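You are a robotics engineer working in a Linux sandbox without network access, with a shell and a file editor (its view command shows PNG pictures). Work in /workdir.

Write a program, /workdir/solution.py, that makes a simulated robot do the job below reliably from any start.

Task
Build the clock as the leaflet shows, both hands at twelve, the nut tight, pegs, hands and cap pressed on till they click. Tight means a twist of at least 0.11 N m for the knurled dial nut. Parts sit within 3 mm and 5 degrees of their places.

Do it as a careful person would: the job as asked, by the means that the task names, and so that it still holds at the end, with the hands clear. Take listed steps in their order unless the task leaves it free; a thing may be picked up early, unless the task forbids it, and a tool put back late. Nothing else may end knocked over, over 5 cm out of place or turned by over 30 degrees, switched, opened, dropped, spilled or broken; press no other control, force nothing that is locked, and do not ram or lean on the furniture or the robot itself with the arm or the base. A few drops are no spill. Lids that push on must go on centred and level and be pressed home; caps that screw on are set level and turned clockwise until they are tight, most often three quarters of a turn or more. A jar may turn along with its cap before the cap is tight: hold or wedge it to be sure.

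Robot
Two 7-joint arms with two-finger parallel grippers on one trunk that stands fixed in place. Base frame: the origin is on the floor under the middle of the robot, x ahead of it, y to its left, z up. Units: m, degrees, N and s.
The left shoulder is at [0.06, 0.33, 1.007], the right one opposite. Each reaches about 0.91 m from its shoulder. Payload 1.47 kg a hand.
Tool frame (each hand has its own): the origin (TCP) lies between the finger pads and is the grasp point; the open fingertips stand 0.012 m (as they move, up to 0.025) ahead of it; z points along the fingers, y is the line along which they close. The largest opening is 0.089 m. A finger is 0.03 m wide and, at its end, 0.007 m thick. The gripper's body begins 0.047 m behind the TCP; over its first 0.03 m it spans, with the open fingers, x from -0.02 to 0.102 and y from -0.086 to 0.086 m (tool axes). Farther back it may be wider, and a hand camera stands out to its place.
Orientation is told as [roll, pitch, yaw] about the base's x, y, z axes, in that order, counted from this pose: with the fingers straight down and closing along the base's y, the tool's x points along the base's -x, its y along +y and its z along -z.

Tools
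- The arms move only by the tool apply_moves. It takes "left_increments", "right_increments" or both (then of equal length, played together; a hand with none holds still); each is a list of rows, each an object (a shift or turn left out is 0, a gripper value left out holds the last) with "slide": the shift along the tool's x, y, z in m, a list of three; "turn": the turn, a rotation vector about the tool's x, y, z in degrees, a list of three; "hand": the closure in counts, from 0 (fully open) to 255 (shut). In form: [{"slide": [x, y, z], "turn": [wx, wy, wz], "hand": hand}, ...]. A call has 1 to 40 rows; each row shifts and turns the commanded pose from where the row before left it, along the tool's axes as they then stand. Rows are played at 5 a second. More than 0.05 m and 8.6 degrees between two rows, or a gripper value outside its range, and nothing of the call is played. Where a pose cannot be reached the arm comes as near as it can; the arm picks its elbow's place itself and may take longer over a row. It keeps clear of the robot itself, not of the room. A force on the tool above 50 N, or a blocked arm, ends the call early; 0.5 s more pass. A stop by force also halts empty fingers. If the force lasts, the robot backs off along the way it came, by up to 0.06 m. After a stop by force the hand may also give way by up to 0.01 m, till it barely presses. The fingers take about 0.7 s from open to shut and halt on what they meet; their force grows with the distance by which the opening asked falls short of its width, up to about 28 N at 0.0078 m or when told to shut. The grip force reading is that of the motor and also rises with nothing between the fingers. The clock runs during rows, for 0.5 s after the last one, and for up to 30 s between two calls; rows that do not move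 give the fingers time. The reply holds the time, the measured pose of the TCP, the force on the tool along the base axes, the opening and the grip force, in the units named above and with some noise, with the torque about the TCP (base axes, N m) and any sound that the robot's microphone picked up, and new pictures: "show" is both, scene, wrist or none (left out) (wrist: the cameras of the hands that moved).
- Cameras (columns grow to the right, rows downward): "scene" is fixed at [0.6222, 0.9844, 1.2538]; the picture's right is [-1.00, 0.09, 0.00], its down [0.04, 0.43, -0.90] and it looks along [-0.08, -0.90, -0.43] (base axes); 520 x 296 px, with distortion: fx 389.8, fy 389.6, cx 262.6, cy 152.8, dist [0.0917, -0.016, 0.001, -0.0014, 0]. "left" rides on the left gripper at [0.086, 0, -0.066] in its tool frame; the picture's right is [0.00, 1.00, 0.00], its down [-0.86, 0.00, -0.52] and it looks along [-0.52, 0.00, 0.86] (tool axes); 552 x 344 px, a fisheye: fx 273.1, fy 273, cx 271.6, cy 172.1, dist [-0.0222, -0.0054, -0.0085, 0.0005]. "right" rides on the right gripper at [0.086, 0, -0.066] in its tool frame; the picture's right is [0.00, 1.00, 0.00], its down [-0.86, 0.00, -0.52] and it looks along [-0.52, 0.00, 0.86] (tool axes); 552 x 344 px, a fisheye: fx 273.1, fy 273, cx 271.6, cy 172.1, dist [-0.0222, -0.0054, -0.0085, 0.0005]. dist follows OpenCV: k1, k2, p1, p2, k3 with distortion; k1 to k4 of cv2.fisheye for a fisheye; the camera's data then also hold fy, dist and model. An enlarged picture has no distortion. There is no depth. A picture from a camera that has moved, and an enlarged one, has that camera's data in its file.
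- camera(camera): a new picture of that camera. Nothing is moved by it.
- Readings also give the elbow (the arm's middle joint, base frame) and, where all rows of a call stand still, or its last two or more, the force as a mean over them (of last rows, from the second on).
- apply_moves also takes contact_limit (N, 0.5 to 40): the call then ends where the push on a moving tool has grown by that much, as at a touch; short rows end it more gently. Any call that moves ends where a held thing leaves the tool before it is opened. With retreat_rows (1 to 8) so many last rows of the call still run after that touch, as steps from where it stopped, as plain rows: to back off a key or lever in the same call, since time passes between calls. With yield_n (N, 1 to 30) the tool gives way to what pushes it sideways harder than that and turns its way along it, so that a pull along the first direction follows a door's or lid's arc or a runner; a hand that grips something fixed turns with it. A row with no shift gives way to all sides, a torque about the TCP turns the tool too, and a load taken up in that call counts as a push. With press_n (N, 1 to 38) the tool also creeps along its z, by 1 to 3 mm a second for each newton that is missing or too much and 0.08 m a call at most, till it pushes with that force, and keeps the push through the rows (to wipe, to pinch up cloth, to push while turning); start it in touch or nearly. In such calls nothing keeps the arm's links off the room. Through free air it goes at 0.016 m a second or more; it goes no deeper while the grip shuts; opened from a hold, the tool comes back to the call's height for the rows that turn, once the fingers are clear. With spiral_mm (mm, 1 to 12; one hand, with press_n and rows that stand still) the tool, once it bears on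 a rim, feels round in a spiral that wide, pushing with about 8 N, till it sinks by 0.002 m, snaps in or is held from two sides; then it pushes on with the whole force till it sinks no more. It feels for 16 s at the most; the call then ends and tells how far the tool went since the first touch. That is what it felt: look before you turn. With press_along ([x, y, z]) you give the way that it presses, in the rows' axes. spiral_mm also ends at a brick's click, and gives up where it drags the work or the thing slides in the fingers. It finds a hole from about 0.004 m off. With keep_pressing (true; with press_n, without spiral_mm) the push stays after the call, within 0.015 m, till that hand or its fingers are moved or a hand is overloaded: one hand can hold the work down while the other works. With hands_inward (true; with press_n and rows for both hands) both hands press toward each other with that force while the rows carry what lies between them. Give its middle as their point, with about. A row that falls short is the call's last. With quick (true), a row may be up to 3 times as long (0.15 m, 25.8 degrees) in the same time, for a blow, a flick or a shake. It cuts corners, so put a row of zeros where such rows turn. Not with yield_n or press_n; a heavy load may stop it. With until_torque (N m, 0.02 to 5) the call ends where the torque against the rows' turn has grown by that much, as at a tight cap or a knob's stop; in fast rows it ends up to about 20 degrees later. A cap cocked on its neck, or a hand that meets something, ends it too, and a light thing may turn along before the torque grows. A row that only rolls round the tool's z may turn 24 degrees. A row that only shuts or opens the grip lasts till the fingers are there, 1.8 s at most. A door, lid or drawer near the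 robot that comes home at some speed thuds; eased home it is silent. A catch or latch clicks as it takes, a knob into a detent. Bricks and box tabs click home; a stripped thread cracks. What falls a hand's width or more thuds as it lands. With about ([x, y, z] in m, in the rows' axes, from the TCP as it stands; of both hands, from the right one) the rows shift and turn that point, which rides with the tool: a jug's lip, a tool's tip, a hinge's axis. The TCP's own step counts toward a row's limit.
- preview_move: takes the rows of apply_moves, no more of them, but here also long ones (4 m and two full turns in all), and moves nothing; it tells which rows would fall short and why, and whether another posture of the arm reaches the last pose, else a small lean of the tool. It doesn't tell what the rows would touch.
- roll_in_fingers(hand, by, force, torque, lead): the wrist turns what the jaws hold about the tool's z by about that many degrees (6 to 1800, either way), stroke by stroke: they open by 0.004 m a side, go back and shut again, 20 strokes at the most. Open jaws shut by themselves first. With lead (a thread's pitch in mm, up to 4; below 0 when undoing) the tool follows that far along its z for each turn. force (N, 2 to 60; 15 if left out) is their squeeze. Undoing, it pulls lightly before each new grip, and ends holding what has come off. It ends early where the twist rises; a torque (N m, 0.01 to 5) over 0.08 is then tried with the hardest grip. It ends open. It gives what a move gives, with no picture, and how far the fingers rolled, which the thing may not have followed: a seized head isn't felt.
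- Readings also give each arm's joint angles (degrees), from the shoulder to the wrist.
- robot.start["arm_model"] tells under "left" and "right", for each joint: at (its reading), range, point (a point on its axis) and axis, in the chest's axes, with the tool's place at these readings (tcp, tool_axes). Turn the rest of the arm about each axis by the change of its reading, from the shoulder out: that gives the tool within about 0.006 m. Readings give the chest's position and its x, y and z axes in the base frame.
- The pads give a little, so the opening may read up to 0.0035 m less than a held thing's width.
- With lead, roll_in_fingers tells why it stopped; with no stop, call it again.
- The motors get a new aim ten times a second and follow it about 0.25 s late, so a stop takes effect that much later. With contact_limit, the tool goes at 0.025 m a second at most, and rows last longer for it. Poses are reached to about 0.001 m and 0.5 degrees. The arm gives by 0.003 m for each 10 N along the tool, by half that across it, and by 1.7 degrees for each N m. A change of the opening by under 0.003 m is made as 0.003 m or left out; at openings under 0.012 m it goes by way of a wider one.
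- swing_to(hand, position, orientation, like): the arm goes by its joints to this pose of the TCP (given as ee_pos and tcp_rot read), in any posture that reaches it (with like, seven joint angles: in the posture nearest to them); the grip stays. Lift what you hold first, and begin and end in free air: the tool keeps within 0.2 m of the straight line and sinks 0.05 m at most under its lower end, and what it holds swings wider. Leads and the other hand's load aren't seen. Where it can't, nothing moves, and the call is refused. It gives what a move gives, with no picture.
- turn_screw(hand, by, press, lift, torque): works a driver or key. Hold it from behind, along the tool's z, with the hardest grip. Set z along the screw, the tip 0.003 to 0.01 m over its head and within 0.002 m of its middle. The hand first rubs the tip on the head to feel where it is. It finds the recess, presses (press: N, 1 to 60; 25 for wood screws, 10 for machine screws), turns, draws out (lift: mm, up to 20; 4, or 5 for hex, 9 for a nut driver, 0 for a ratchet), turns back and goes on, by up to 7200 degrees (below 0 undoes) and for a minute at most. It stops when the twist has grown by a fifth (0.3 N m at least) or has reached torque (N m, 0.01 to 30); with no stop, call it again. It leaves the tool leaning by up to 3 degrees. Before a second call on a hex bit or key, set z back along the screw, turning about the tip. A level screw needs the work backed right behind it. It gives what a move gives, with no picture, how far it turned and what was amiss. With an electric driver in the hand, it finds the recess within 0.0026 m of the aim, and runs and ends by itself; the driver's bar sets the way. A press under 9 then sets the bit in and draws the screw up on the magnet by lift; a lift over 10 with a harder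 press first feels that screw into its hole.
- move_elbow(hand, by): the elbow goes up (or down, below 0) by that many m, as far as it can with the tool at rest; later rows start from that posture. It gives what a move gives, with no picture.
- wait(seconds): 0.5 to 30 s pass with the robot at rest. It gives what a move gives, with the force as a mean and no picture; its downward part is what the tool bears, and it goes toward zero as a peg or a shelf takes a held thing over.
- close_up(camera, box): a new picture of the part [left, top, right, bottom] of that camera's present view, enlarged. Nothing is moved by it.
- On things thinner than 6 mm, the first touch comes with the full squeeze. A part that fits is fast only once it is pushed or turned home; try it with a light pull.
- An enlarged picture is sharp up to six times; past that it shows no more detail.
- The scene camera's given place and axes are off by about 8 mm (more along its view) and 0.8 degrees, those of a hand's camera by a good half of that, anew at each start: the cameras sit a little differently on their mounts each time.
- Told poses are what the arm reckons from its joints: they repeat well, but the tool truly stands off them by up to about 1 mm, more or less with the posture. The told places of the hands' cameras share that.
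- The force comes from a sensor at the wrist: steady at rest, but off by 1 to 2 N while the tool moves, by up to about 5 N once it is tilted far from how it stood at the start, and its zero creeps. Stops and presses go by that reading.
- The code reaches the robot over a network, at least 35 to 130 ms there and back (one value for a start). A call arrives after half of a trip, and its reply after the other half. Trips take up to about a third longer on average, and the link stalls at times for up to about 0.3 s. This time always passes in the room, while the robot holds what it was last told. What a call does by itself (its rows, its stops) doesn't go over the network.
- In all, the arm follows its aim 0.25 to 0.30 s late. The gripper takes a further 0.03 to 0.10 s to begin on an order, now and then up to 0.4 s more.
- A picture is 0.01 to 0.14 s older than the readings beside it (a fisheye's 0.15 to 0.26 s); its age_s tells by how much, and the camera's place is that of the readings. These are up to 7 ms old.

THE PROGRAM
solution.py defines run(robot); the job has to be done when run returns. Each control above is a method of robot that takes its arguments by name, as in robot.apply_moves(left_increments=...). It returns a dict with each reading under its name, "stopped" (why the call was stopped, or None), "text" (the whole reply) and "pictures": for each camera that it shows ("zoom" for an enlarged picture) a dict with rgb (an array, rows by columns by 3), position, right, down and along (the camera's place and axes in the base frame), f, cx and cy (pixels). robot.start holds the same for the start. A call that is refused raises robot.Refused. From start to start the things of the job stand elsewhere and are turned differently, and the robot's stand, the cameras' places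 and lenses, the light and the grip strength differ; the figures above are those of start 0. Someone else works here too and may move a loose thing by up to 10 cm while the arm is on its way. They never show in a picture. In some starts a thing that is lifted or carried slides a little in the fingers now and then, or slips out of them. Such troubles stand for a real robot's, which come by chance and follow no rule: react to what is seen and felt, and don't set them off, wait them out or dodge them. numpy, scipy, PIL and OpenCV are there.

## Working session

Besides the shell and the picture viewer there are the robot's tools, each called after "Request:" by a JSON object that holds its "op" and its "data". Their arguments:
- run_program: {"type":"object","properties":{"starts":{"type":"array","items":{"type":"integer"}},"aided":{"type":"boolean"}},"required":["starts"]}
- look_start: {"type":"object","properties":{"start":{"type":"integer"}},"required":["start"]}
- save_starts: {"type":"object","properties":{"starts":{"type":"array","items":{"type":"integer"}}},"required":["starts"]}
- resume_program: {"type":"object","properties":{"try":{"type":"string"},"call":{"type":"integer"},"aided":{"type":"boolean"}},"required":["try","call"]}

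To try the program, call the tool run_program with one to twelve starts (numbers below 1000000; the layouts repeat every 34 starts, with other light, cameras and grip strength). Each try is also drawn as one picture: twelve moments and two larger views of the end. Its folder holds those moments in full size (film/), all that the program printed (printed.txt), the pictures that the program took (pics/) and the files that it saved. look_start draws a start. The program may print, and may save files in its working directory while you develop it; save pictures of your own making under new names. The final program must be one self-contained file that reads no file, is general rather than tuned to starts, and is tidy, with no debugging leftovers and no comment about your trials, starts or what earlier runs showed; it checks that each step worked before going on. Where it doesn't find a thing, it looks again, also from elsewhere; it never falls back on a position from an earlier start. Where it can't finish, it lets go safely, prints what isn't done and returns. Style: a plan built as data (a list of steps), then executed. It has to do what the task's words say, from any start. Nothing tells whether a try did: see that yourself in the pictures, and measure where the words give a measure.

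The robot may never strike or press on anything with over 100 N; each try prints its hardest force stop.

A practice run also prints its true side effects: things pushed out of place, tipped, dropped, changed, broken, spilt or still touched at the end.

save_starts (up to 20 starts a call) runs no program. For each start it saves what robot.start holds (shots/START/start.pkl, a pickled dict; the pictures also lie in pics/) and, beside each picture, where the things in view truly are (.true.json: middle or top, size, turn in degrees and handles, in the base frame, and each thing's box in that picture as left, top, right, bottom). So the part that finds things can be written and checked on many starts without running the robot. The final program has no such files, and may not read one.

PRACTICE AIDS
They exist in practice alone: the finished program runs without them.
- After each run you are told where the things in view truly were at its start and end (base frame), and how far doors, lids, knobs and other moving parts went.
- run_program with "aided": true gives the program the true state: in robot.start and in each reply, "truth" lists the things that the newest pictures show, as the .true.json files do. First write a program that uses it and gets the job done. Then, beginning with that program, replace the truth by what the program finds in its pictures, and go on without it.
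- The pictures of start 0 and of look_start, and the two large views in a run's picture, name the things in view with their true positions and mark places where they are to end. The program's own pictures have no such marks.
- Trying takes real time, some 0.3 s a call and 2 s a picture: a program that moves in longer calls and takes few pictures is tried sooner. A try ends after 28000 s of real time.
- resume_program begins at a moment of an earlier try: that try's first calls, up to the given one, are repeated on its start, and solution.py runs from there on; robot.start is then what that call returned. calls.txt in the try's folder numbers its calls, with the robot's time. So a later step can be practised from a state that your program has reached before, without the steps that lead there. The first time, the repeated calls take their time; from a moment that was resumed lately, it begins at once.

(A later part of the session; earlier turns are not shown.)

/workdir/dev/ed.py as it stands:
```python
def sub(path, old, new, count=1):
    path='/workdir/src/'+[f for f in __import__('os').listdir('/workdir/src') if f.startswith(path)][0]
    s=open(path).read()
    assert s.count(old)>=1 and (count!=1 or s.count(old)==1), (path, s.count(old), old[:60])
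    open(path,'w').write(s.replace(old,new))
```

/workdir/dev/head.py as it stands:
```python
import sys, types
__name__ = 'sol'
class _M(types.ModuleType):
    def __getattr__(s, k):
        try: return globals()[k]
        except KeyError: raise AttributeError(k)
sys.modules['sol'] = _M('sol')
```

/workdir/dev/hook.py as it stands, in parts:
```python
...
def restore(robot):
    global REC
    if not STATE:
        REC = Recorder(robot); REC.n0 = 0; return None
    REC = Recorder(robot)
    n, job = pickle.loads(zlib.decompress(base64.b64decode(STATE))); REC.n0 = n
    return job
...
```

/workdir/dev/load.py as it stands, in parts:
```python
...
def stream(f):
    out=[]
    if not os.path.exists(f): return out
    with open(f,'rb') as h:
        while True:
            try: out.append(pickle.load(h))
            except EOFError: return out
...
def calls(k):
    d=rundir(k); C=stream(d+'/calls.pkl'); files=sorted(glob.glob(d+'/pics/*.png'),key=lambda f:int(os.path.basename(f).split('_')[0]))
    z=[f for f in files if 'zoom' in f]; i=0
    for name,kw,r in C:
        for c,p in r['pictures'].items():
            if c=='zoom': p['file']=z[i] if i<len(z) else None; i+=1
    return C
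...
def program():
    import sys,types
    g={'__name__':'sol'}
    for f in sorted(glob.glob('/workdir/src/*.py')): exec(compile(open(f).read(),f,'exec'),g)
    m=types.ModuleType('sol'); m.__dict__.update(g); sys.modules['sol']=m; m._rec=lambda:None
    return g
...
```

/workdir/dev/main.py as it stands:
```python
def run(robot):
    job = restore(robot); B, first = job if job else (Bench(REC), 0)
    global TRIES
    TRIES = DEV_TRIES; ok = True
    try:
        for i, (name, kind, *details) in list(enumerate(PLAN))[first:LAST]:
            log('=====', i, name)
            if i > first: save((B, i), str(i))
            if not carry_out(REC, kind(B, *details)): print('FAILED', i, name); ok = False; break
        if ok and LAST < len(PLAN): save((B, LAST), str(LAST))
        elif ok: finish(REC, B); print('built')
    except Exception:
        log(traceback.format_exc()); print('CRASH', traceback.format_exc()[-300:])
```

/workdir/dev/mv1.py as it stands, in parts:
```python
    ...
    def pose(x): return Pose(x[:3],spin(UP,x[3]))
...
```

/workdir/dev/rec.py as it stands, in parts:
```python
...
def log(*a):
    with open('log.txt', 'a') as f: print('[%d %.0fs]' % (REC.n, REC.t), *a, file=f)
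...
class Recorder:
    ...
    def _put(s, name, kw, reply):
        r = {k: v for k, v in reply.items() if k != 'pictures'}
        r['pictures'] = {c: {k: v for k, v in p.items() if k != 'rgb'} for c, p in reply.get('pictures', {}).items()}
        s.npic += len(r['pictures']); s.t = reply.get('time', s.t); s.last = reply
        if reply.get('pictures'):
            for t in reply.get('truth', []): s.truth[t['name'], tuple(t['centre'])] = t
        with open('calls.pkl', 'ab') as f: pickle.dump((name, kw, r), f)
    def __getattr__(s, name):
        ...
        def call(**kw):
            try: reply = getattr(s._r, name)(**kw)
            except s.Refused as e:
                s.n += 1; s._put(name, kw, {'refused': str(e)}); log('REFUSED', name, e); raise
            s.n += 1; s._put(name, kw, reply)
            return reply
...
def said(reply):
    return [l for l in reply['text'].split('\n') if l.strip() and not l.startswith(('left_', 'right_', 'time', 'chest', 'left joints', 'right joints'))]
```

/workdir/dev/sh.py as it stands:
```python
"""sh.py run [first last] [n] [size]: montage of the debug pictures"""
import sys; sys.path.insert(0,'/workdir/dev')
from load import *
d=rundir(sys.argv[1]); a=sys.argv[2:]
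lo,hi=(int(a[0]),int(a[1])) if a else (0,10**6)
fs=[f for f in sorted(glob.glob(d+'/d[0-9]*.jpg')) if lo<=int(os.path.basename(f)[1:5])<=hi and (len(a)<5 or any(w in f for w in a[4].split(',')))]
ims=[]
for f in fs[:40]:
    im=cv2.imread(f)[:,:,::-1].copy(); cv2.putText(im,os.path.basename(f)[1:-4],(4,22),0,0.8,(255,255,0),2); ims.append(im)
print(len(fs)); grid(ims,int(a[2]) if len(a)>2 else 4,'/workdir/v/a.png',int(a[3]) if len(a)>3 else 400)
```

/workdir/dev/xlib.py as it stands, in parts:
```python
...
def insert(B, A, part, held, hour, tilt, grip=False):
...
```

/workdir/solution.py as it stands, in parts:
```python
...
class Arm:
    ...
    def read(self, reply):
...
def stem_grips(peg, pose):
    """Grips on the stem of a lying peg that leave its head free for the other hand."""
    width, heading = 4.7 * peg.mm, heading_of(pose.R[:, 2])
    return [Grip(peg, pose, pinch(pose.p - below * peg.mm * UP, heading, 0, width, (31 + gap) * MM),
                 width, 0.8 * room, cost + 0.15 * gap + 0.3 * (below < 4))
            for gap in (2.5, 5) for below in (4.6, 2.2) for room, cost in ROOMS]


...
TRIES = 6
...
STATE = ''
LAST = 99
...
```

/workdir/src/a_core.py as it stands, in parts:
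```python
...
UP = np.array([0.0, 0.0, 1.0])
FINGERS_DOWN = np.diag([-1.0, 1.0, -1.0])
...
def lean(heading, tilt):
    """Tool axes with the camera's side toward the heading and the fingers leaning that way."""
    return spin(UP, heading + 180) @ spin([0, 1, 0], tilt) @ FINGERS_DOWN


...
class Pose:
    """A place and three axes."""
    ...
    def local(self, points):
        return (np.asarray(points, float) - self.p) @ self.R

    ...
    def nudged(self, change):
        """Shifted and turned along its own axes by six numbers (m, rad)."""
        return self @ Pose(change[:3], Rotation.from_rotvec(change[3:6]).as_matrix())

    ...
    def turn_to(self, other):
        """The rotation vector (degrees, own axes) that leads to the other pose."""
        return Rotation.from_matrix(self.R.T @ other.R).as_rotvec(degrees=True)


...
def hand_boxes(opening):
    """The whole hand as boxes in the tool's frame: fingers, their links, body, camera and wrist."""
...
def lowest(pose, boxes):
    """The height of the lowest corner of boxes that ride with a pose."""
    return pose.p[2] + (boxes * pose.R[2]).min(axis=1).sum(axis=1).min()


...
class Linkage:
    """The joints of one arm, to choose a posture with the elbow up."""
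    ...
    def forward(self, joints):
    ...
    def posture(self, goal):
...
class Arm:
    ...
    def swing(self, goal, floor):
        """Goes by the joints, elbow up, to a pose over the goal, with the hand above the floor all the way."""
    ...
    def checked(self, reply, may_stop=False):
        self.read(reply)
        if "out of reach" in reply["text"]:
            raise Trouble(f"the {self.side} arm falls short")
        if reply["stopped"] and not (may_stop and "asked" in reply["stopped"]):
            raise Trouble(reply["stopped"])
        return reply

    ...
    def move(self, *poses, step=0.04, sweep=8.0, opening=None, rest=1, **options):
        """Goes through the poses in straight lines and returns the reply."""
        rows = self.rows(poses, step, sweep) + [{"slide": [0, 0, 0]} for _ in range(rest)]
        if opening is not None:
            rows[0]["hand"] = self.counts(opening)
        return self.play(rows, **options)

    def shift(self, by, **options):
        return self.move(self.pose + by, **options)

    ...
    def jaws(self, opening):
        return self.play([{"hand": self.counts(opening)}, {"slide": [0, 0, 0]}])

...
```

Request:
{"op": "run_program", "data": {"starts": [10,11,0]}}

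```text
start 10: the program ran to its end; ended at 298 s after 207 calls; force stops 0; side effects: ck peg9 is still touched; picture: runs/036_start10/film.png
truly, at the start (base frame, m): clock case middle [0.746, -0.105, 0.756], turned -89.0 degrees; clock movement middle [0.618, 0.176, 0.772], turned -82.0 degrees; printed clock dial middle [0.745, 0.272, 0.781], turned -82.0 degrees; rubber washer middle [0.595, 0.26, 0.755], turned -82.0 degrees; brass washer middle [0.585, 0.332, 0.755], turned -82.0 degrees; teal hour peg middle [0.605, -0.337, 0.752], turned -8.0 degrees; teal hour peg middle [0.61, -0.378, 0.751], turned 22.0 degrees; orange hour peg middle [0.663, -0.331, 0.751], turned -51.0 degrees; teal hour peg middle [0.685, -0.247, 0.758], turned -88.0 degrees; teal hour peg middle [0.61, -0.256, 0.751], turned -29.0 degrees; orange hour peg middle [0.727, -0.226, 0.751], turned 35.0 degrees; teal hour peg middle [0.663, -0.274, 0.751], turned 29.0 degrees; teal hour peg middle [0.655, -0.422, 0.751], turned -81.0 degrees; orange hour peg middle [0.729, -0.385, 0.751], turned -22.0 degrees; teal hour peg middle [0.71, -0.296, 0.751], turned -85.0 degrees; teal hour peg middle [0.756, -0.322, 0.751], turned -81.0 degrees
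truly, at the end (base frame, m): clock case middle [0.746, -0.105, 0.756], turned -89.0 degrees; clock movement middle [0.734, -0.106, 0.773], turned -89.0 degrees; printed clock dial middle [0.728, -0.106, 0.765], turned -89.0 degrees; rubber washer middle [0.728, -0.105, 0.762], turned -108.0 degrees; brass washer middle [0.585, 0.332, 0.755], turned -82.0 degrees; teal hour peg middle [0.605, -0.337, 0.752], turned -6.0 degrees; teal hour peg middle [0.61, -0.378, 0.751], turned 22.0 degrees; orange hour peg middle [0.663, -0.331, 0.751], turned -51.0 degrees; teal hour peg middle [0.685, -0.247, 0.758], turned -88.0 degrees; teal hour peg middle [0.61, -0.256, 0.751], turned -29.0 degrees; orange hour peg middle [0.727, -0.226, 0.751], turned 35.0 degrees; teal hour peg middle [0.663, -0.274, 0.751], turned 29.0 degrees; teal hour peg middle [0.655, -0.422, 0.751], turned -81.0 degrees; orange hour peg middle [0.607, -0.305, 0.929], turned -178.0 degrees; teal hour peg middle [0.71, -0.296, 0.751], turned -85.0 degrees; teal hour peg middle [0.756, -0.322, 0.751], turned -81.0 degrees
CRASH (arm, 60 if tipping else 0)
    ~~~~~~~~~~~~~^^^^^^^^^^^^^^^^^^^^^^^^^^^
  File "solution.py", line 1418, in lay_down
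    grips = [grip] + stem_grips(part, pose)[:lying]
                     ~~~~~~~~~~~~~~~~~~~~~~^^^^^^^^
TypeError: slice indices must be integers or None or have an __index__ method

start 11: the program ran to its end; ended at 266 s after 199 calls; force stops 0; side effects: ck peg6 is still touched; picture: runs/036_start11/film.png
truly, at the start (base frame, m): clock case middle [0.701, 0.008, 0.754], turned -87.0 degrees; clock movement middle [0.563, 0.239, 0.771], turned -85.0 degrees; printed clock dial middle [0.704, 0.333, 0.781], turned -85.0 degrees; rubber washer middle [0.544, 0.331, 0.753], turned -85.0 degrees; brass washer middle [0.538, 0.407, 0.753], turned -85.0 degrees; teal hour peg middle [0.541, -0.273, 0.75], turned 146.0 degrees; teal hour peg middle [0.567, -0.334, 0.757], turned -87.0 degrees; orange hour peg middle [0.621, -0.28, 0.757], turned -87.0 degrees; teal hour peg middle [0.599, -0.121, 0.743], turned 114.0 degrees; teal hour peg middle [0.488, -0.191, 0.743], turned 68.0 degrees; orange hour peg middle [0.651, -0.156, 0.75], turned 35.0 degrees; teal hour peg middle [0.616, -0.215, 0.75], turned 15.0 degrees; teal hour peg middle [0.604, -0.336, 0.75], turned -100.0 degrees; orange hour peg middle [0.727, -0.344, 0.75], turned 14.0 degrees; teal hour peg middle [0.675, -0.226, 0.757], turned -87.0 degrees; teal hour peg middle [0.654, -0.296, 0.75], turned -2.0 degrees
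truly, at the end (base frame, m): clock case middle [0.7, 0.008, 0.754], turned -87.0 degrees; clock movement middle [0.687, 0.008, 0.772], turned -87.0 degrees; printed clock dial middle [0.681, 0.007, 0.764], turned -87.0 degrees; rubber washer middle [0.681, 0.007, 0.761], turned -110.0 degrees; brass washer middle [0.538, 0.407, 0.753], turned -85.0 degrees; teal hour peg middle [0.541, -0.271, 0.75], turned 88.0 degrees; teal hour peg middle [0.567, -0.334, 0.757], turned -87.0 degrees; orange hour peg middle [0.621, -0.28, 0.757], turned -87.0 degrees; teal hour peg middle [0.599, -0.121, 0.743], turned 114.0 degrees; teal hour peg middle [0.488, -0.191, 0.743], turned 68.0 degrees; orange hour peg middle [0.549, -0.224, 0.917], turned 8.0 degrees; teal hour peg middle [0.617, -0.214, 0.75], turned 63.0 degrees; teal hour peg middle [0.601, -0.335, 0.75], turned 149.0 degrees; orange hour peg middle [0.728, -0.342, 0.75], turned 62.0 degrees; teal hour peg middle [0.675, -0.226, 0.757], turned -87.0 degrees; teal hour peg middle [0.656, -0.295, 0.75], turned 43.0 degrees
CRASH (arm, 60 if tipping else 0)
    ~~~~~~~~~~~~~^^^^^^^^^^^^^^^^^^^^^^^^^^^
  File "solution.py", line 1418, in lay_down
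    grips = [grip] + stem_grips(part, pose)[:lying]
                     ~~~~~~~~~~~~~~~~~~~~~~^^^^^^^^
TypeError: slice indices must be integers or None or have an __index__ method

start 0: the program ran to its end; ended at 96 s after 82 calls; force stops 0; side effects: ck peg6 is still touched; picture: runs/036_start0/film.png
truly, at the start (base frame, m): clock case middle [0.693, 0.034, 0.76], turned -89.0 degrees; clock movement middle [0.548, 0.281, 0.776], turned -90.0 degrees; printed clock dial middle [0.684, 0.358, 0.785], turned -90.0 degrees; rubber washer middle [0.537, 0.366, 0.759], turned -90.0 degrees; brass washer middle [0.537, 0.438, 0.759], turned -90.0 degrees; teal hour peg middle [0.505, -0.272, 0.75], turned -152.0 degrees; teal hour peg middle [0.547, -0.298, 0.76], turned -145.0 degrees; orange hour peg middle [0.627, -0.226, 0.762], turned -87.0 degrees; teal hour peg middle [0.588, -0.113, 0.756], turned -77.0 degrees; orange hour peg middle [0.693, -0.076, 0.75], turned -32.0 degrees; teal hour peg middle [0.603, -0.165, 0.756], turned -175.0 degrees; teal hour peg middle [0.63, -0.273, 0.762], turned -87.0 degrees; orange hour peg middle [0.645, -0.324, 0.756], turned -108.0 degrees; orange hour peg middle [0.573, -0.181, 0.762], turned -87.0 degrees; knurled dial nut middle [0.774, -0.379, 0.748], turned 60.0 degrees; short hour hand middle [0.754, -0.129, 0.753], turned -87.0 degrees
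truly, at the end (base frame, m): clock case middle [0.693, 0.034, 0.76], turned -89.0 degrees; clock movement middle [0.548, 0.281, 0.776], turned -90.0 degrees; printed clock dial middle [0.684, 0.358, 0.785], turned -90.0 degrees; rubber washer middle [0.537, 0.366, 0.759], turned -90.0 degrees; brass washer middle [0.537, 0.438, 0.759], turned -90.0 degrees; teal hour peg middle [0.505, -0.272, 0.75], turned -152.0 degrees; teal hour peg middle [0.547, -0.298, 0.76], turned -145.0 degrees; orange hour peg middle [0.627, -0.226, 0.762], turned -87.0 degrees; teal hour peg middle [0.622, -0.131, 0.762], turned -87.0 degrees; teal hour peg middle [0.588, -0.113, 0.756], turned -77.0 degrees; orange hour peg middle [0.561, -0.179, 0.944], turned -162.0 degrees; teal hour peg middle [0.603, -0.165, 0.756], turned -175.0 degrees; teal hour peg middle [0.63, -0.273, 0.762], turned -87.0 degrees; orange hour peg middle [0.645, -0.324, 0.756], turned -108.0 degrees; teal hour peg middle [0.692, -0.162, 0.756], turned 34.0 degrees; teal hour peg middle [0.68, -0.223, 0.762], turned -87.0 degrees
CRASH (arm, 60 if tipping else 0)
    ~~~~~~~~~~~~~^^^^^^^^^^^^^^^^^^^^^^^^^^^
  File "solution.py", line 1418, in lay_down
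    grips = [grip] + stem_grips(part, pose)[:lying]
                     ~~~~~~~~~~~~~~~~~~~~~~^^^^^^^^
TypeError: slice indices must be integers or None or have an __index__ method
```

```bash
cd /workdir; python - <<'E'
import sys; sys.path.insert(0,'dev')
from ed import sub
sub('e','''grips = [grip] + stem_grips(part, pose)[:lying]''','''grips = [grip, stem_grips(part, pose)[0]] if lying else [grip]''')
E
cat > dev/build.py <<'E'
"""build.py [run:state ...]: dev build of solution.py; env LAST, TRIES, MAIN"""
import sys,glob,base64,zlib,pickle,re,os
sys.path.insert(0,'/workdir/dev'); os.chdir('/workdir')
from load import stream
parts=['dev/head.py']+sorted(glob.glob('src/*.py'))+['dev/rec.py','dev/hook.py']
text=''.join(open(f).read() for f in parts); states=[]
for a in sys.argv[1:]:
    r,k=a.split(':'); d='runs/'+r if os.path.isdir('runs/'+r) else glob.glob(f'runs/{r}*')[0]
    raw=open(f'{d}/state_{k}.pkl','rb').read()
    own,n=map(int,re.findall(r'\[(\d+) \d+s\] SAVED %s call (\d+)'%k,open(d+'/log.txt').read())[-1])
    R=[c[2] for c in stream(d+'/calls.pkl')[:own+1] if 'left_ee_pos' in c[2]][-1]
    states.append((list(R['left_ee_pos'])+list(R['right_ee_pos'])+[R['time']/1000],base64.b64encode(zlib.compress(raw)).decode()))
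    print('resume',d[5:],'call',n,'of',len(open(d+'/calls.txt').read().splitlines()))
text+='\nSTATES = %r\nLAST = %s\nDEV_TRIES = %s\n'%(states,os.environ.get('LAST',99),os.environ.get('TRIES',3))+open(os.environ.get('MAIN','dev/main.py')).read()
compile(text,'solution.py','exec'); open('solution.py','w').write(text)
E
python - <<'E'
p='/workdir/dev/hook.py'; s=open(p).read()
s=s.replace("    if not STATE:\n","    if not STATES or robot.start.get('time', 1) < 0.5:\n")
s=s.replace("    n, job = pickle","    R = robot.start if 'left_ee_pos' in robot.start else REC.wait(seconds=0.5)\n    STATE = min(STATES, key=lambda s: np.linalg.norm(np.r_[R['left_ee_pos'], R['right_ee_pos'], R['time'] / 1000] - s[0]))[1]\n    n, job = pickle")
open(p,'w').write(s)
p='/workdir/dev/rec.py'; s=open(p).read()
open(p,'w').write(s)
E
cat > dev/lg.sh <<'E'
#!/bin/bash
# lg.sh run [from-step] : the log without spot lines
d=$(ls -d /workdir/runs/$1* | head -1); [ -d /workdir/runs/$1 ] && d=/workdir/runs/$1
awk -v s="===== ${2:-} " 'BEGIN{p=(s=="=====  ")} index($0,s){p=1} p' $d/log.txt | grep -v "  spot\|SAVED" | cut -c1-${W:-170} | head -${3:-200}
E
chmod +x dev/lg.sh; dev/lg.sh 036_start10 3; dev/lg.sh 036_start11; TRIES=2 python dev/build.py 036_start10:5 036_start11:5 036_start0:1
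```

```text
[98 124s] ===== 3 put the rubber washer on the shaft
[112 142s] inspect rubber washer ([595.15, 260.32, 753.24], [-0.0, -0.1, -0.8]) tilt 0 0.91 20.1
[115 146s] close [-0.13, 0.06, -0.0] 1.0 w 24.9 cost 0.00 ([-13.23, 0.0, 23.22], [-163.8, 9.5, -67.7])
[118 151s] picked [0.28, -0.35, 0.08] w 24.0 [-1.5  0.5  1.8] 2.5
[123 158s] shaft [-0.43, 0.02, 0.0] 0.62
[128 169s] feel [0.0, 0.0, 0.0] [-0.01, 0.59, 0.48] through 13.5
[139 189s] ram 0 [0.49, 0.93, 2.06]
[144 195s] clock right [-0.05, 0.06, 0.0] 1.02
[145 195s] sits ([0.65, -0.02, 1.56], [-0.0, 0.0, -0.0]) 1.0 24.0
[145 195s] ===== 4 put the dial on
[150 205s] dial ([744.74, 272.37, 776.61], [-0.1, -0.1, 8.3]) 35.80996608461599
[155 218s] dial grip w 4.1 [-1.3  0.1  2.8] [ 17.1  50.6   1.4 126.5  27.  -71.9  87.6]
[160 225s] clock right [-0.18, 0.5, 0.0] 1.01
[161 230s] dial over [ 52.4  78.3   9.1  58.6  65.6 -65.3  46.5]
[162 230s] watch ([6.19, -0.37, -0.19], [0.1, 0.5, 0.4])
[164 232s] watch ([0.18, 0.25, -0.26], [0.0, 0.1, 0.0])
[165 235s] feel [0.0, 0.0, 0.0] [0.13, 0.37, 0.15] through 2.0
[170 242s] feel [0.0, 0.0, 0.0] [-0.37, -1.03, 0.54] through 2.0
[180 262s] sits ([0.82, -1.07, -0.11], [0.2, -0.5, 0.3])
[180 262s] ===== 5 press an orange peg in at 12
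[194 280s] inspect orange peg ([730.93, -384.51, 754.23], [-85.7, -58.1, -84.7]) tilt 91 0.7 31.1
[194 280s] relocate  gap 4.1
[197 284s] close [-0.56, -0.77, 0.01] 0.78 w 22.3 cost 0.19 ([0.0, -1.3, 19.91], [68.7, 68.8, -69.7])
[202 291s] picked [-0.2, -0.41, -0.25] w 21.9 [ 0.1 -0.2 -0.3] 28.2
[207 298s] Traceback (most recent call last):
  File "solution.py", line 2101, in run
    if not carry_out(REC, kind(B, *details)): print('FAILED', i, name); ok = False; break
           ~~~~~~~~~^^^^^^^^^^^^^^^^^^^^^^^^
  File "solution.py", line 2000, in carry_out
    step.place()
    ~~~~~~~~~~^^
  File "solution.py", line 1857, in place
    bench, arm, stem = self.bench, self.take(), Peg.stem * self.bench.mm
                                   ~~~~~~~~~^^
  File "solution.py", line 1591, in take
    self.arm = self.bench.take(self.part, self.grips)
               ~~~~~~~~~~~~~~~^^^^^^^^^^^^^^^^^^^^^^^
  File "solution.py", line 1462, in take
    self.relocate(arm, part, pose, things)
    ~~~~~~~~~~~~~^^^^^^^^^^^^^^^^^^^^^^^^^
  File "solution.py", line 1446, in relocate
    self.lay_down(arm, 60 if tipping else 0)
    ~~~~~~~~~~~~~^^^^^^^^^^^^^^^^^^^^^^^^^^^
  File "solution.py", line 1418, in lay_down
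    grips = [grip] + stem_grips(part, pose)[:lying]
                     ~~~~~~~~~~~~~~~~~~~~~~^^^^^^^^
TypeError: slice indices must be integers or None or have an __index__ method

[0 0s] ===== 0 find the case
[26 29s] calibrated left ([681.09, 7.29, 736.57], [0.0, 0.0, 2.6]) 0.0010961390222757885
[53 56s] calibrated right ([680.54, 8.04, 736.82], [0.0, 0.0, 2.8]) 0.0010952370931038397
[54 57s] ===== 1 clear the table round the case
[57 60s] ===== 2 put the movement in the case
[73 80s] inspect movement ([557.17, 238.97, 741.98], [0.3, -1.2, 4.5]) tilt 1 0.66 53.7
[76 85s] close [0.15, 0.02, 0.0] 0.7 w 55.9 cost 0.28 ([-11.9, 0.0, 31.88], [-174.8, -0.1, -41.7])
[79 90s] picked [0.62, 0.06, 0.28] w 57.6 [ 0.5 -0.8  0.1] 27.5
[84 96s] clock left [-0.11, 0.12, 0.0] 2.6
[87 100s] in hand [0.37, -0.26, 0.11] [-0.1 -0.1 -0.3] 0.74
[91 106s] feel [0.0, 0.0, 0.0] [0.54, -0.07, 3.05] through 4.5
[97 114s] clock left [-0.08, -0.03, 0.0] 2.6
[98 114s] sits ([0.42, -0.11, -0.39], [-0.0, 0.0, -0.3]) 0.62 52.2
[98 114s] ===== 3 put the rubber washer on the shaft
[112 130s] inspect rubber washer ([544.44, 330.54, 751.92], [0.1, 0.2, -0.9]) tilt 0 0.94 17.4
[115 134s] close [-0.1, -0.06, 0.0] 1.0 w 26.3 cost 0.00 ([-13.23, 0.0, 23.18], [165.9, 1.5, 69.0])
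[120 141s] picked [-0.71, -0.73, -0.36] w 22.0 [ 0.9 -0.7 -0.3] 0.9
[125 147s] shaft [0.16, 0.15, 0.0] 0.61
[131 159s] feel [0.0, 0.0, 0.0] [-1.32, 0.97, -0.58] through 14.2
[139 173s] ram 0 [0.5, -0.08, 0.03]
[144 179s] clock left [-0.09, -0.48, 0.0] 2.63
[145 179s] sits ([-0.39, 0.14, 1.56], [-0.0, -0.0, -0.3]) 1.0 33.0
[145 179s] ===== 4 put the dial on
[148 182s] dial ([703.93, 332.66, 778.92], [-0.1, -0.1, 4.5]) 38.66424632009195
[153 195s] dial grip w 4.0 [ 0.7 -1.2 -0.2] [  4.1  48.3   0.9 138.8   9.5 -81.6  90.2]
[158 202s] clock right [-0.54, -0.34, 0.0] 2.79
[159 207s] dial over [ 40.3  61.2  15.8 103.9  52.1 -81.6  68.8]
[160 207s] watch ([5.51, -1.65, -2.04], [-0.1, 1.3, -0.5])
[162 208s] watch ([0.0, 0.34, 0.13], [0.0, 0.0, 0.1])
[163 212s] feel [0.0, 0.0, 0.0] [-0.25, 0.07, 0.04] through 2.0
[164 214s] feel [0.0, 0.0, 0.0] [0.15, 0.27, -0.07] through 2.0
[174 233s] sits ([1.33, 0.37, 0.48], [0.0, -0.0, -0.1])
[174 233s] ===== 5 press an orange peg in at 12
[188 248s] inspect orange peg ([649.25, -156.32, 750.04], [14.5, -89.1, 14.5]) tilt 90 0.95 37.3
[188 248s] relocate  gap 3.5
[191 254s] close [0.32, -1.05, -0.0] 0.93 w 23.5 cost 1.18 ([-10.86, -1.37, 23.24], [79.4, 50.6, -50.5])
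[194 259s] picked [-0.16, -0.48, 0.71] w 23.8 [-0.3  0.1 -0.2] 27.8
[199 266s] Traceback (most recent call last):
  File "solution.py", line 2101, in run
    if not carry_out(REC, kind(B, *details)): print('FAILED', i, name); ok = False; break
           ~~~~~~~~~^^^^^^^^^^^^^^^^^^^^^^^^
  File "solution.py", line 2000, in carry_out
    step.place()
    ~~~~~~~~~~^^
  File "solution.py", line 1857, in place
    bench, arm, stem = self.bench, self.take(), Peg.stem * self.bench.mm
                                   ~~~~~~~~~^^
  File "solution.py", line 1591, in take
    self.arm = self.bench.take(self.part, self.grips)
               ~~~~~~~~~~~~~~~^^^^^^^^^^^^^^^^^^^^^^^
  File "solution.py", line 1462, in take
    self.relocate(arm, part, pose, things)
    ~~~~~~~~~~~~~^^^^^^^^^^^^^^^^^^^^^^^^^
  File "solution.py", line 1446, in relocate
    self.lay_down(arm, 60 if tipping else 0)
    ~~~~~~~~~~~~~^^^^^^^^^^^^^^^^^^^^^^^^^^^
  File "solution.py", line 1418, in lay_down
    grips = [grip] + stem_grips(part, pose)[:lying]
                     ~~~~~~~~~~~~~~~~~~~~~~^^^^^^^^
TypeError: slice indices must be integers or None or have an __index__ method

resume 036_start10 call 180 of 207
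resume 036_start11 call 174 of 199
resume 036_start0 call 54 of 82
```

Request:
{"op": "resume_program", "data": {"try": "036_start11", "call": 174}}

```text
start 11: the program ran to its end; ended at 330 s after 73 calls; force stops 0; side effects: ck peg6 is still touched; picture: runs/037_start11/film.png
truly, at the start (base frame, m): clock case middle [0.701, 0.008, 0.754], turned -87.0 degrees; clock movement middle [0.563, 0.239, 0.771], turned -85.0 degrees; printed clock dial middle [0.704, 0.333, 0.781], turned -85.0 degrees; rubber washer middle [0.544, 0.331, 0.753], turned -85.0 degrees; brass washer middle [0.538, 0.407, 0.753], turned -85.0 degrees; teal hour peg middle [0.541, -0.273, 0.75], turned 146.0 degrees; teal hour peg middle [0.567, -0.334, 0.757], turned -87.0 degrees; orange hour peg middle [0.621, -0.28, 0.757], turned -87.0 degrees; teal hour peg middle [0.599, -0.121, 0.743], turned 114.0 degrees; teal hour peg middle [0.488, -0.191, 0.743], turned 68.0 degrees; orange hour peg middle [0.651, -0.156, 0.75], turned 35.0 degrees; teal hour peg middle [0.616, -0.215, 0.75], turned 15.0 degrees; teal hour peg middle [0.604, -0.336, 0.75], turned -100.0 degrees; orange hour peg middle [0.727, -0.344, 0.75], turned 14.0 degrees; teal hour peg middle [0.675, -0.226, 0.757], turned -87.0 degrees; teal hour peg middle [0.654, -0.296, 0.75], turned -2.0 degrees
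truly, at the end (base frame, m): clock case middle [0.7, 0.008, 0.754], turned -87.0 degrees; clock movement middle [0.687, 0.008, 0.772], turned -87.0 degrees; printed clock dial middle [0.681, 0.007, 0.764], turned -87.0 degrees; rubber washer middle [0.681, 0.007, 0.761], turned -110.0 degrees; brass washer middle [0.538, 0.407, 0.753], turned -85.0 degrees; teal hour peg middle [0.541, -0.271, 0.75], turned 88.0 degrees; teal hour peg middle [0.567, -0.334, 0.757], turned -87.0 degrees; orange hour peg middle [0.621, -0.28, 0.757], turned -87.0 degrees; teal hour peg middle [0.599, -0.121, 0.743], turned 114.0 degrees; teal hour peg middle [0.488, -0.191, 0.743], turned 68.0 degrees; orange hour peg middle [0.607, -0.218, 0.846], turned -89.0 degrees; teal hour peg middle [0.617, -0.214, 0.75], turned 63.0 degrees; teal hour peg middle [0.6, -0.335, 0.749], turned 147.0 degrees; orange hour peg middle [0.728, -0.342, 0.75], turned 62.0 degrees; teal hour peg middle [0.675, -0.226, 0.757], turned -87.0 degrees; teal hour peg middle [0.656, -0.295, 0.75], turned 43.0 degrees
  trouble: it found no way there; nothing moved
  trouble: it found no way there; nothing moved
FAILED 5 press an orange peg in at 12
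```

```bash
cd /workdir; dev/lg.sh 037
```

```text
[0 233s] ===== 5 press an orange peg in at 12
[14 248s] inspect orange peg ([649.28, -156.05, 750.13], [14.4, -88.8, 14.6]) tilt 90 0.93 37.4
[14 248s] relocate  gap 3.5
[17 254s] close [0.22, -1.05, 0.0] 0.99 w 23.5 cost 1.18 ([-10.86, -1.37, 23.24], [79.5, 50.8, -50.3])
[21 260s] picked [-0.3, 1.15, -0.18] w 23.8 [-0.5 -0.5 -0.4] 28.3
[29 274s] laid [589.8, -289.88, 749.75] worth 2.5 height 0.6
[43 289s] inspect orange peg ([592.35, -288.6, 749.81], [-55.8, -77.7, -55.2]) tilt 91 0.91 39.4
[46 294s] close [0.2, -0.77, 0.01] 1.0 w 5.1 cost 0.38 ([18.5, 0.0, 19.69], [-0.1, 89.3, -0.1])
[51 301s] picked [0.7, -0.29, 0.49] w 5.0 [-0.2 -0.3 -0.3] 26.0
[57 308s] in hand [-0.04, 0.02, 0.05] [ 0.1  1.1 -0. ] 1.0
[62 316s] meet [608.11, -217.16, 845.81] [-0.23, -0.14, 0.08] 0.97 tilt 30 [ -14.8   30.7    4.1  113.5   76.5   65.1 -173.9] [ 26.5  58.5   2.1  71.1 -86.3 -39.3  25. ]
[64 319s] taken [0.03, -0.04, -0.63] w 13.3 [ 1.6 -0.2  0.7]
[70 328s] REFUSED swing_to it found no way there; nothing moved
[70 328s] TROUBLE it found no way there; nothing moved
[73 330s] REFUSED swing_to it found no way there; nothing moved
[73 330s] TROUBLE it found no way there; nothing moved
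```

```bash
cd /workdir && cat > dev/cl.py <<'E'
"""cl.py run first last: calls in brief"""
import sys; sys.path.insert(0,'/workdir/dev')
from load import *
C=calls(sys.argv[1])
for i in range(int(sys.argv[2]),min(int(sys.argv[3])+1,len(C))):
    n,kw,r=C[i]; s=kw.get('hand') or ('left' if 'left_increments' in kw else 'right' if 'right_increments' in kw else None)
    if s is None: print(i,n); continue
    o={k:(np.round(v,3).tolist() if not isinstance(v,(str,bool)) else v) for k,v in kw.items() if 'increments' not in k and k!='hand' and (k!='like' or 'refused' in r)}
    if n=='swing_to' and 'refused' not in r: o={}
    print(i,n[:5],s[0],len(kw.get(s+'_increments',[])),o or '',*([r['refused']] if 'refused' in r else [r[s+'_ee_pos'],r[s+'_tcp_rot'],'F',r[s+'_force'],'w',r[s+'_opening'],*([np.round(r[s+'_joint angles']).astype(int).tolist()] if len(sys.argv)>4 else []),(r['stopped'] or '')[:50]]))
E
python dev/cl.py 037 60 73 j; python dev/sh.py 037 0 999 5 320
```

```text
60 apply r 4  [0.6107, -0.2434, 0.8406] [49.1, 48.6, -49.1] F [-0.3, -0.4, -0.5] w 0.0047 [-15, 31, 4, 114, 76, 65, -174] 
61 apply l 8  [0.5877, -0.1924, 0.8835] [-48.5, 48.2, 49.8] F [1.0, -0.1, 0.6] w 0.0241 [26, 58, 2, 71, -86, -39, 25] 
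62 close_up
63 apply l 6 {'contact_limit': 4} [0.5944, -0.2007, 0.8681] [-49.4, 48.5, 49.1] F [1.1, -0.3, 0.8] w 0.0241 [27, 63, 2, 66, -86, -39, 25] 
64 apply l 2  [0.5946, -0.2006, 0.868] [-50.1, 48.3, 48.6] F [1.6, -0.2, 0.7] w 0.0133 [26, 63, 3, 67, -85, -39, 23] 
65 apply r 2  [0.6104, -0.2437, 0.8408] [49.1, 48.6, -49.0] F [-0.2, -0.4, -0.4] w 0.014 [-15, 31, 4, 114, 76, 65, -174] 
66 apply r 9  [0.5992, -0.3233, 0.8602] [49.1, 48.6, -49.1] F [-0.2, -0.4, -1.0] w 0.014 [-21, 30, 0, 111, 70, 73, -173] 
67 apply r 1  [0.5987, -0.3227, 0.8714] [49.1, 48.6, -49.1] F [-0.1, -0.8, -0.5] w 0.014 [-21, 28, 0, 111, 69, 74, -172] 
68 swing r 0  [0.4602, -0.4799, 1.0072] [-0.1, 25.2, 179.9] F [0.2, -0.7, 0.4] w 0.014 [-24, -25, 0, 143, 16, 40, -34] 
69 apply r 2  [0.4602, -0.4802, 1.007] [0.0, 24.8, 180.0] F [-0.2, -0.1, -0.3] w 0.014 [-25, -25, 0, 143, 16, 41, -34] 
70 swing l 0 {'position': [0.727, 0.019, 0.871], 'orientation': [0.0, 30.0, 154.989], 'like': [24.995, 40.163, 0.002, 87.872, 0.007, 21.961, -0.015]} it found no way there; nothing moved
71 apply l 3  [0.5942, -0.2007, 0.8681] [-50.1, 48.4, 48.6] F [0.8, -0.2, 0.7] w 0.0133 [26, 63, 3, 67, -85, -39, 23] 
72 apply r 3  [0.4602, -0.4802, 1.007] [0.0, 24.8, 180.0] F [0.0, -0.1, -0.2] w 0.014 [-25, -25, 0, 143, 16, 41, -34] 
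73 swing l 0 {'position': [0.626, 0.036, 0.948], 'orientation': [0.0, 20.0, 152.478], 'like': [27.377, 19.881, 0.011, 101.275, 0.065, 38.841, -0.172]} it found no way there; nothing moved
7
```

View /workdir/v/a.png

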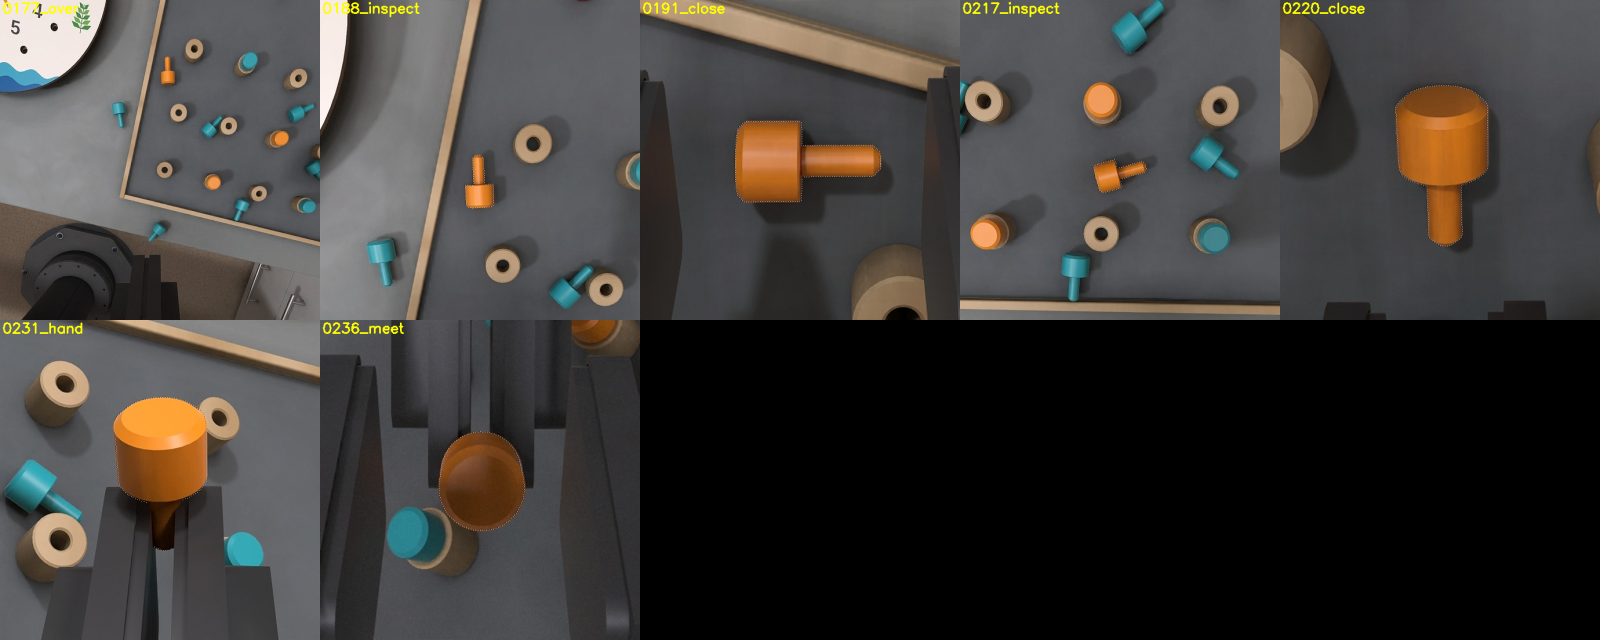

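```bash
cd /workdir && python - <<'E'
import sys; sys.path.insert(0,'/workdir/dev')
from load import *
g=program(); globals().update({k:v for k,v in g.items() if k!='__name__'})
np.set_printoptions(precision=3,suppress=True,linewidth=190)
S=pickle.load(open('shots/11/start.pkl','rb'))
print(S['arm_model']['left']['range'],S['arm_model']['right']['range'])
L=Linkage(S,'left')
a=np.array([26,63,3,67,-85,-39,23.]); b=np.array([24.995, 40.163, 0.002, 87.872, 0.007, 21.961, -0.015])
for t in np.linspace(0,1,5):
    T,P,A=L.forward(np.radians(a+(b-a)*t)); print(T.p,lowest(T,hand_boxes(.013)),T.R[:,2],P[3],P[5])
C=calls('037'); print(C[69][2]['text'][-600:])
E
grep -h "REFUSED" runs/*/log.txt | cut -d']' -f2 | sort | uniq -c
```

```text
[[-175.0, 175.0], [-116.0, 118.0], [-175.0, 175.0], [-3.0, 181.0], [-175.0, 175.0], [-95.0, 178.0], [-175.0, 175.0]] [[-175.0, 175.0], [-116.0, 118.0], [-175.0, 175.0], [-3.0, 181.0], [-175.0, 175.0], [-95.0, 178.0], [-175.0, 175.0]]
[ 0.597 -0.197  0.865] 0.8349075070199773 [ 0.263 -0.865 -0.427] [0.315 0.202 1.093] [0.589 0.052 0.933]
[ 0.69  -0.165  0.902] 0.8721690022874578 [ 0.56  -0.707 -0.432] [0.307 0.209 1.121] [0.584 0.062 0.963]
[ 0.75  -0.1    0.911] 0.8809736219367238 [ 0.7   -0.472 -0.535] [0.296 0.216 1.148] [0.576 0.073 0.993]
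[ 0.762 -0.029  0.896] 0.8651505500482242 [ 0.654 -0.276 -0.704] [0.283 0.224 1.173] [0.567 0.085 1.021]
[0.727 0.019 0.871] 0.8415769750191144 [ 0.453 -0.211 -0.866] [0.268 0.233 1.197] [0.555 0.099 1.047]
left_opening: 0.0133
left_grasp_force: 28.1
left_joint angles: [26.5, 62.7, 2.8, 66.9, -85.2, -39.0, 23.3]
left_elbow: [0.3131, 0.201, 1.095]
right_ee_pos: [0.4602, -0.4802, 1.007]
right_tcp_rot: [0.0, 24.8, 180.0]
right_force: [-0.2, -0.1, -0.3]
right_moment: [0.04, -0.05, 0.0]
right_opening: 0.014
right_grasp_force: 0.1
right_joint angles: [-24.7, -25.1, 0.4, 142.7, 15.6, 40.6, -34.1]
right_elbow: [-0.0099, -0.2982, 1.295]
right joints allow a turn about the tool's z of: [240.0, -200.0]
chest position: [-0.0001, -0.0002, 1.0069]
chest axes: [[1.0, 0.0, 0.0], [0.0, 1.0, 0.0], [0.0, 0.0, 1.0]]
      2  REFUSED swing_to it found no way there; nothing moved
```

```bash
cd /workdir && cat > dev/y1.py <<'E'
def run(robot):
    B, _ = restore(robot); L, R = B.left, B.right
    r = REC.wait(seconds=0.5); L.read(r); R.read(r)
    goal = Pose([0.727, 0.019, 0.871], lean(-25, 30))
    def attempt(name, goal=goal):
        try: L.swing(goal, 0.83); log(name, 'ok'); return True
        except REC.Refused: log(name, 'refused')
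    attempt('tiny', L.pose + 0.01 * UP)
    L.jaws(0)
    if attempt('regrip'): return
    L.shift(0.04 * UP)
    if attempt('up'): return
    for i in range(4):
        L.move(L.pose.nudged(0.25 * np.r_[L.pose.local(goal.p + 0.05 * UP), np.radians(L.pose.turn_to(goal))])); log(L.joints)
        if attempt('part'): return
E
MAIN=dev/y1.py python dev/build.py 036_start11:5; head -3 runs/037_start11/calls.txt; tail -7 runs/037_start11/calls.txt | cut -c1-100
```

```text
resume 036_start11 call 174 of 199
1 3.0 s swing_to
2 3.9 s apply_moves
3 7.6 s swing_to
239 320.2 s apply_moves
240 322.5 s apply_moves
241 323.3 s apply_moves
242 326.7 s swing_to
243 327.7 s apply_moves
244 328.9 s apply_moves
245 330.1 s apply_moves
```

Request:
{"op": "resume_program", "data": {"try": "037_start11", "call": 243}}

```text
start 11: the program ran to its end; ended at 339 s after 14 calls; force stops 0; side effects: ck peg6 is still touched; picture: runs/038_start11/film.png
truly, at the start (base frame, m): clock case middle [0.701, 0.008, 0.754], turned -87.0 degrees; clock movement middle [0.563, 0.239, 0.771], turned -85.0 degrees; printed clock dial middle [0.704, 0.333, 0.781], turned -85.0 degrees; rubber washer middle [0.544, 0.331, 0.753], turned -85.0 degrees; brass washer middle [0.538, 0.407, 0.753], turned -85.0 degrees; teal hour peg middle [0.541, -0.273, 0.75], turned 146.0 degrees; teal hour peg middle [0.567, -0.334, 0.757], turned -87.0 degrees; orange hour peg middle [0.621, -0.28, 0.757], turned -87.0 degrees; teal hour peg middle [0.599, -0.121, 0.743], turned 114.0 degrees; teal hour peg middle [0.488, -0.191, 0.743], turned 68.0 degrees; orange hour peg middle [0.651, -0.156, 0.75], turned 35.0 degrees; teal hour peg middle [0.616, -0.215, 0.75], turned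 15.0 degrees; teal hour peg middle [0.604, -0.336, 0.75], turned -100.0 degrees; orange hour peg middle [0.727, -0.344, 0.75], turned 14.0 degrees; teal hour peg middle [0.675, -0.226, 0.757], turned -87.0 degrees; teal hour peg middle [0.654, -0.296, 0.75], turned -2.0 degrees
truly, at the end (base frame, m): clock case middle [0.7, 0.008, 0.754], turned -87.0 degrees; clock movement middle [0.687, 0.008, 0.772], turned -87.0 degrees; printed clock dial middle [0.681, 0.007, 0.764], turned -87.0 degrees; brass washer middle [0.538, 0.407, 0.753], turned -85.0 degrees; teal hour peg middle [0.541, -0.271, 0.75], turned 88.0 degrees; teal hour peg middle [0.567, -0.334, 0.757], turned -87.0 degrees; orange hour peg middle [0.621, -0.28, 0.757], turned -87.0 degrees; teal hour peg middle [0.599, -0.121, 0.743], turned 114.0 degrees; teal hour peg middle [0.488, -0.191, 0.743], turned 68.0 degrees; orange hour peg middle [0.692, -0.054, 0.89], turned -31.0 degrees; teal hour peg middle [0.617, -0.214, 0.75], turned 63.0 degrees; teal hour peg middle [0.6, -0.335, 0.749], turned 147.0 degrees; orange hour peg middle [0.728, -0.342, 0.75], turned 62.0 degrees; teal hour peg middle [0.675, -0.226, 0.757], turned -87.0 degrees; teal hour peg middle [0.656, -0.295, 0.75], turned 43.0 degrees; orange hour peg middle [0.562, -0.232, 0.757], turned -87.0 degrees
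```

```bash
cd /workdir; dev/lg.sh 038
```

```text
[2 330s] tiny ok
[4 331s] REFUSED swing_to it found no way there; nothing moved
[4 331s] regrip refused
[6 332s] REFUSED swing_to it found no way there; nothing moved
[6 332s] up refused
[7 334s] [ 28.2  48.7  -4.5  75.4 -93.2 -31.9  52.2]
[8 334s] REFUSED swing_to it found no way there; nothing moved
[8 334s] part refused
[9 335s] [  34.6   48.   -17.7   70.4 -105.3  -32.6   83.5]
[10 335s] REFUSED swing_to it found no way there; nothing moved
[10 335s] part refused
[11 337s] [  40.2   52.1  -31.5   61.8 -112.7  -38.4  108.7]
[12 337s] REFUSED swing_to it found no way there; nothing moved
[12 337s] part refused
[13 339s] [  41.1   58.3  -41.4   50.3 -116.5  -45.9  127.8]
[14 339s] REFUSED swing_to it found no way there; nothing moved
[14 339s] part refused
```

```bash
cd /workdir && cat > dev/y1.py <<'E'
def run(robot):
    B, _ = restore(robot); L, R = B.left, B.right
    r = REC.wait(seconds=0.5); L.read(r); R.read(r)
    goal = Pose([0.727, 0.019, 0.871], lean(-25, 30))
    a, b = L.joints.copy(), L.linkage.posture(goal)
    def to(t, like=True):
        j = a + (b - a) * t; end = L.linkage.forward(np.radians(j))[0]
        turn = Rotation.from_matrix(end.R @ FINGERS_DOWN).as_euler("xyz", degrees=True)
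        try:
            r = REC.swing_to(hand='left', position=end.p.tolist(), orientation=turn.tolist(), **({'like': j.tolist()} if like else {})); L.read(r); log(t, 'ok', L.joints, said(r)); return True
        except REC.Refused: log(t, 'refused')
    for t in (0.9, 0.8, 0.7, 0.6, 0.5, 0.4, 0.3, 0.2, 0.1):
        if to(t): break
    for t2 in np.arange(1, t, -0.1):
        if to(t2): break
    to(1); to(0); to(1, False)
E
MAIN=dev/y1.py python dev/build.py 036_start11:5
```

```text
resume 036_start11 call 174 of 199
```

Request:
{"op": "resume_program", "data": {"try": "037_start11", "call": 243}}

```text
start 11: the program ran to its end; ended at 334 s after 12 calls; force stops 0; side effects: ck peg6 is still touched; picture: runs/039_start11/film.png
truly, at the start (base frame, m): clock case middle [0.701, 0.008, 0.754], turned -87.0 degrees; clock movement middle [0.563, 0.239, 0.771], turned -85.0 degrees; printed clock dial middle [0.704, 0.333, 0.781], turned -85.0 degrees; rubber washer middle [0.544, 0.331, 0.753], turned -85.0 degrees; brass washer middle [0.538, 0.407, 0.753], turned -85.0 degrees; teal hour peg middle [0.541, -0.273, 0.75], turned 146.0 degrees; teal hour peg middle [0.567, -0.334, 0.757], turned -87.0 degrees; orange hour peg middle [0.621, -0.28, 0.757], turned -87.0 degrees; teal hour peg middle [0.599, -0.121, 0.743], turned 114.0 degrees; teal hour peg middle [0.488, -0.191, 0.743], turned 68.0 degrees; orange hour peg middle [0.651, -0.156, 0.75], turned 35.0 degrees; teal hour peg middle [0.616, -0.215, 0.75], turned 15.0 degrees; teal hour peg middle [0.604, -0.336, 0.75], turned -100.0 degrees; orange hour peg middle [0.727, -0.344, 0.75], turned 14.0 degrees; teal hour peg middle [0.675, -0.226, 0.757], turned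 -87.0 degrees; teal hour peg middle [0.654, -0.296, 0.75], turned -2.0 degrees
truly, at the end (base frame, m): clock case middle [0.7, 0.008, 0.754], turned -87.0 degrees; clock movement middle [0.687, 0.008, 0.772], turned -87.0 degrees; printed clock dial middle [0.681, 0.007, 0.764], turned -87.0 degrees; teal hour peg middle [0.541, -0.271, 0.75], turned 88.0 degrees; teal hour peg middle [0.567, -0.334, 0.757], turned -87.0 degrees; orange hour peg middle [0.621, -0.28, 0.757], turned -87.0 degrees; teal hour peg middle [0.599, -0.121, 0.743], turned 114.0 degrees; teal hour peg middle [0.488, -0.191, 0.743], turned 68.0 degrees; orange hour peg middle [0.728, 0.019, 0.84], turned -8.0 degrees; teal hour peg middle [0.617, -0.214, 0.75], turned 63.0 degrees; teal hour peg middle [0.6, -0.335, 0.749], turned 147.0 degrees; orange hour peg middle [0.728, -0.342, 0.75], turned 62.0 degrees; teal hour peg middle [0.675, -0.226, 0.757], turned -87.0 degrees; teal hour peg middle [0.656, -0.295, 0.75], turned 43.0 degrees; orange hour peg middle [0.562, -0.232, 0.757], turned -87.0 degrees; knurled dial nut middle [0.754, -0.393, 0.747], turned 100.0 degrees
```

```bash
cd /workdir; W=260 dev/lg.sh 039 | grep -v REFUSED
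```

```text
[2 329s] 0.9 refused
[3 329s] 0.8 refused
[4 329s] 0.7 refused
[5 329s] 0.6 refused
[6 329s] 0.5 refused
[7 329s] 0.4 refused
[8 330s] 0.3 ok [ 27.3  56.1  -0.4  72.2 -61.3 -21.8  20. ] []
[9 333s] 1.0 ok [25.3 40.1 -0.4 88.2  0.2 21.6  0. ] []
[10 333s] 1 ok [25.3 40.1 -0.3 88.1  0.1 21.6  0. ] []
[11 333s] 0 refused
[12 334s] 1 ok [25.3 40.1 -0.3 88.2  0.1 21.6  0. ] []
```

```bash
cd /workdir && python - <<'E'
import sys; sys.path.insert(0,'dev')
from ed import sub
sub('a','''        turn = Rotation.from_matrix(end.R @ FINGERS_DOWN).as_euler("xyz", degrees=True)
        self.checked(self.robot.swing_to(hand=self.side, position=end.p.tolist(),
                                         orientation=turn.tolist(), like=joints.tolist()))
''','''        for _ in range(2):
            try:
                return self.swing_to(end, joints)
            except self.robot.Refused:                 # a sharply bent wrist has to unfold a little first
                way = joints - self.joints
                nearer = self.joints + way * 22 / max(np.abs(way).max(), 22)
                self.swing_to(self.linkage.forward(np.radians(nearer))[0], nearer)
        return self.swing_to(end, joints)

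    def swing_to(self, pose, joints):
        turn = Rotation.from_matrix(pose.R @ FINGERS_DOWN).as_euler("xyz", degrees=True)
        return self.checked(self.robot.swing_to(hand=self.side, position=pose.p.tolist(),
                                                orientation=turn.tolist(), like=joints.tolist()))
''')
E
python - <<'E'
p='/workdir/dev/rec.py'; s=open(p).read()
s=s.replace("s.n += 1; s._put(name, kw, {'refused': str(e)}); log('REFUSED', name, e); raise","log('REFUSED', name, e, kw if name == 'swing_to' else ''); raise")
open(p,'w').write(s)
E
TRIES=2 python dev/build.py 036_start10:5 036_start11:5 036_start0:1
```

```text
resume 036_start10 call 180 of 207
resume 036_start11 call 174 of 199
resume 036_start0 call 54 of 82
```

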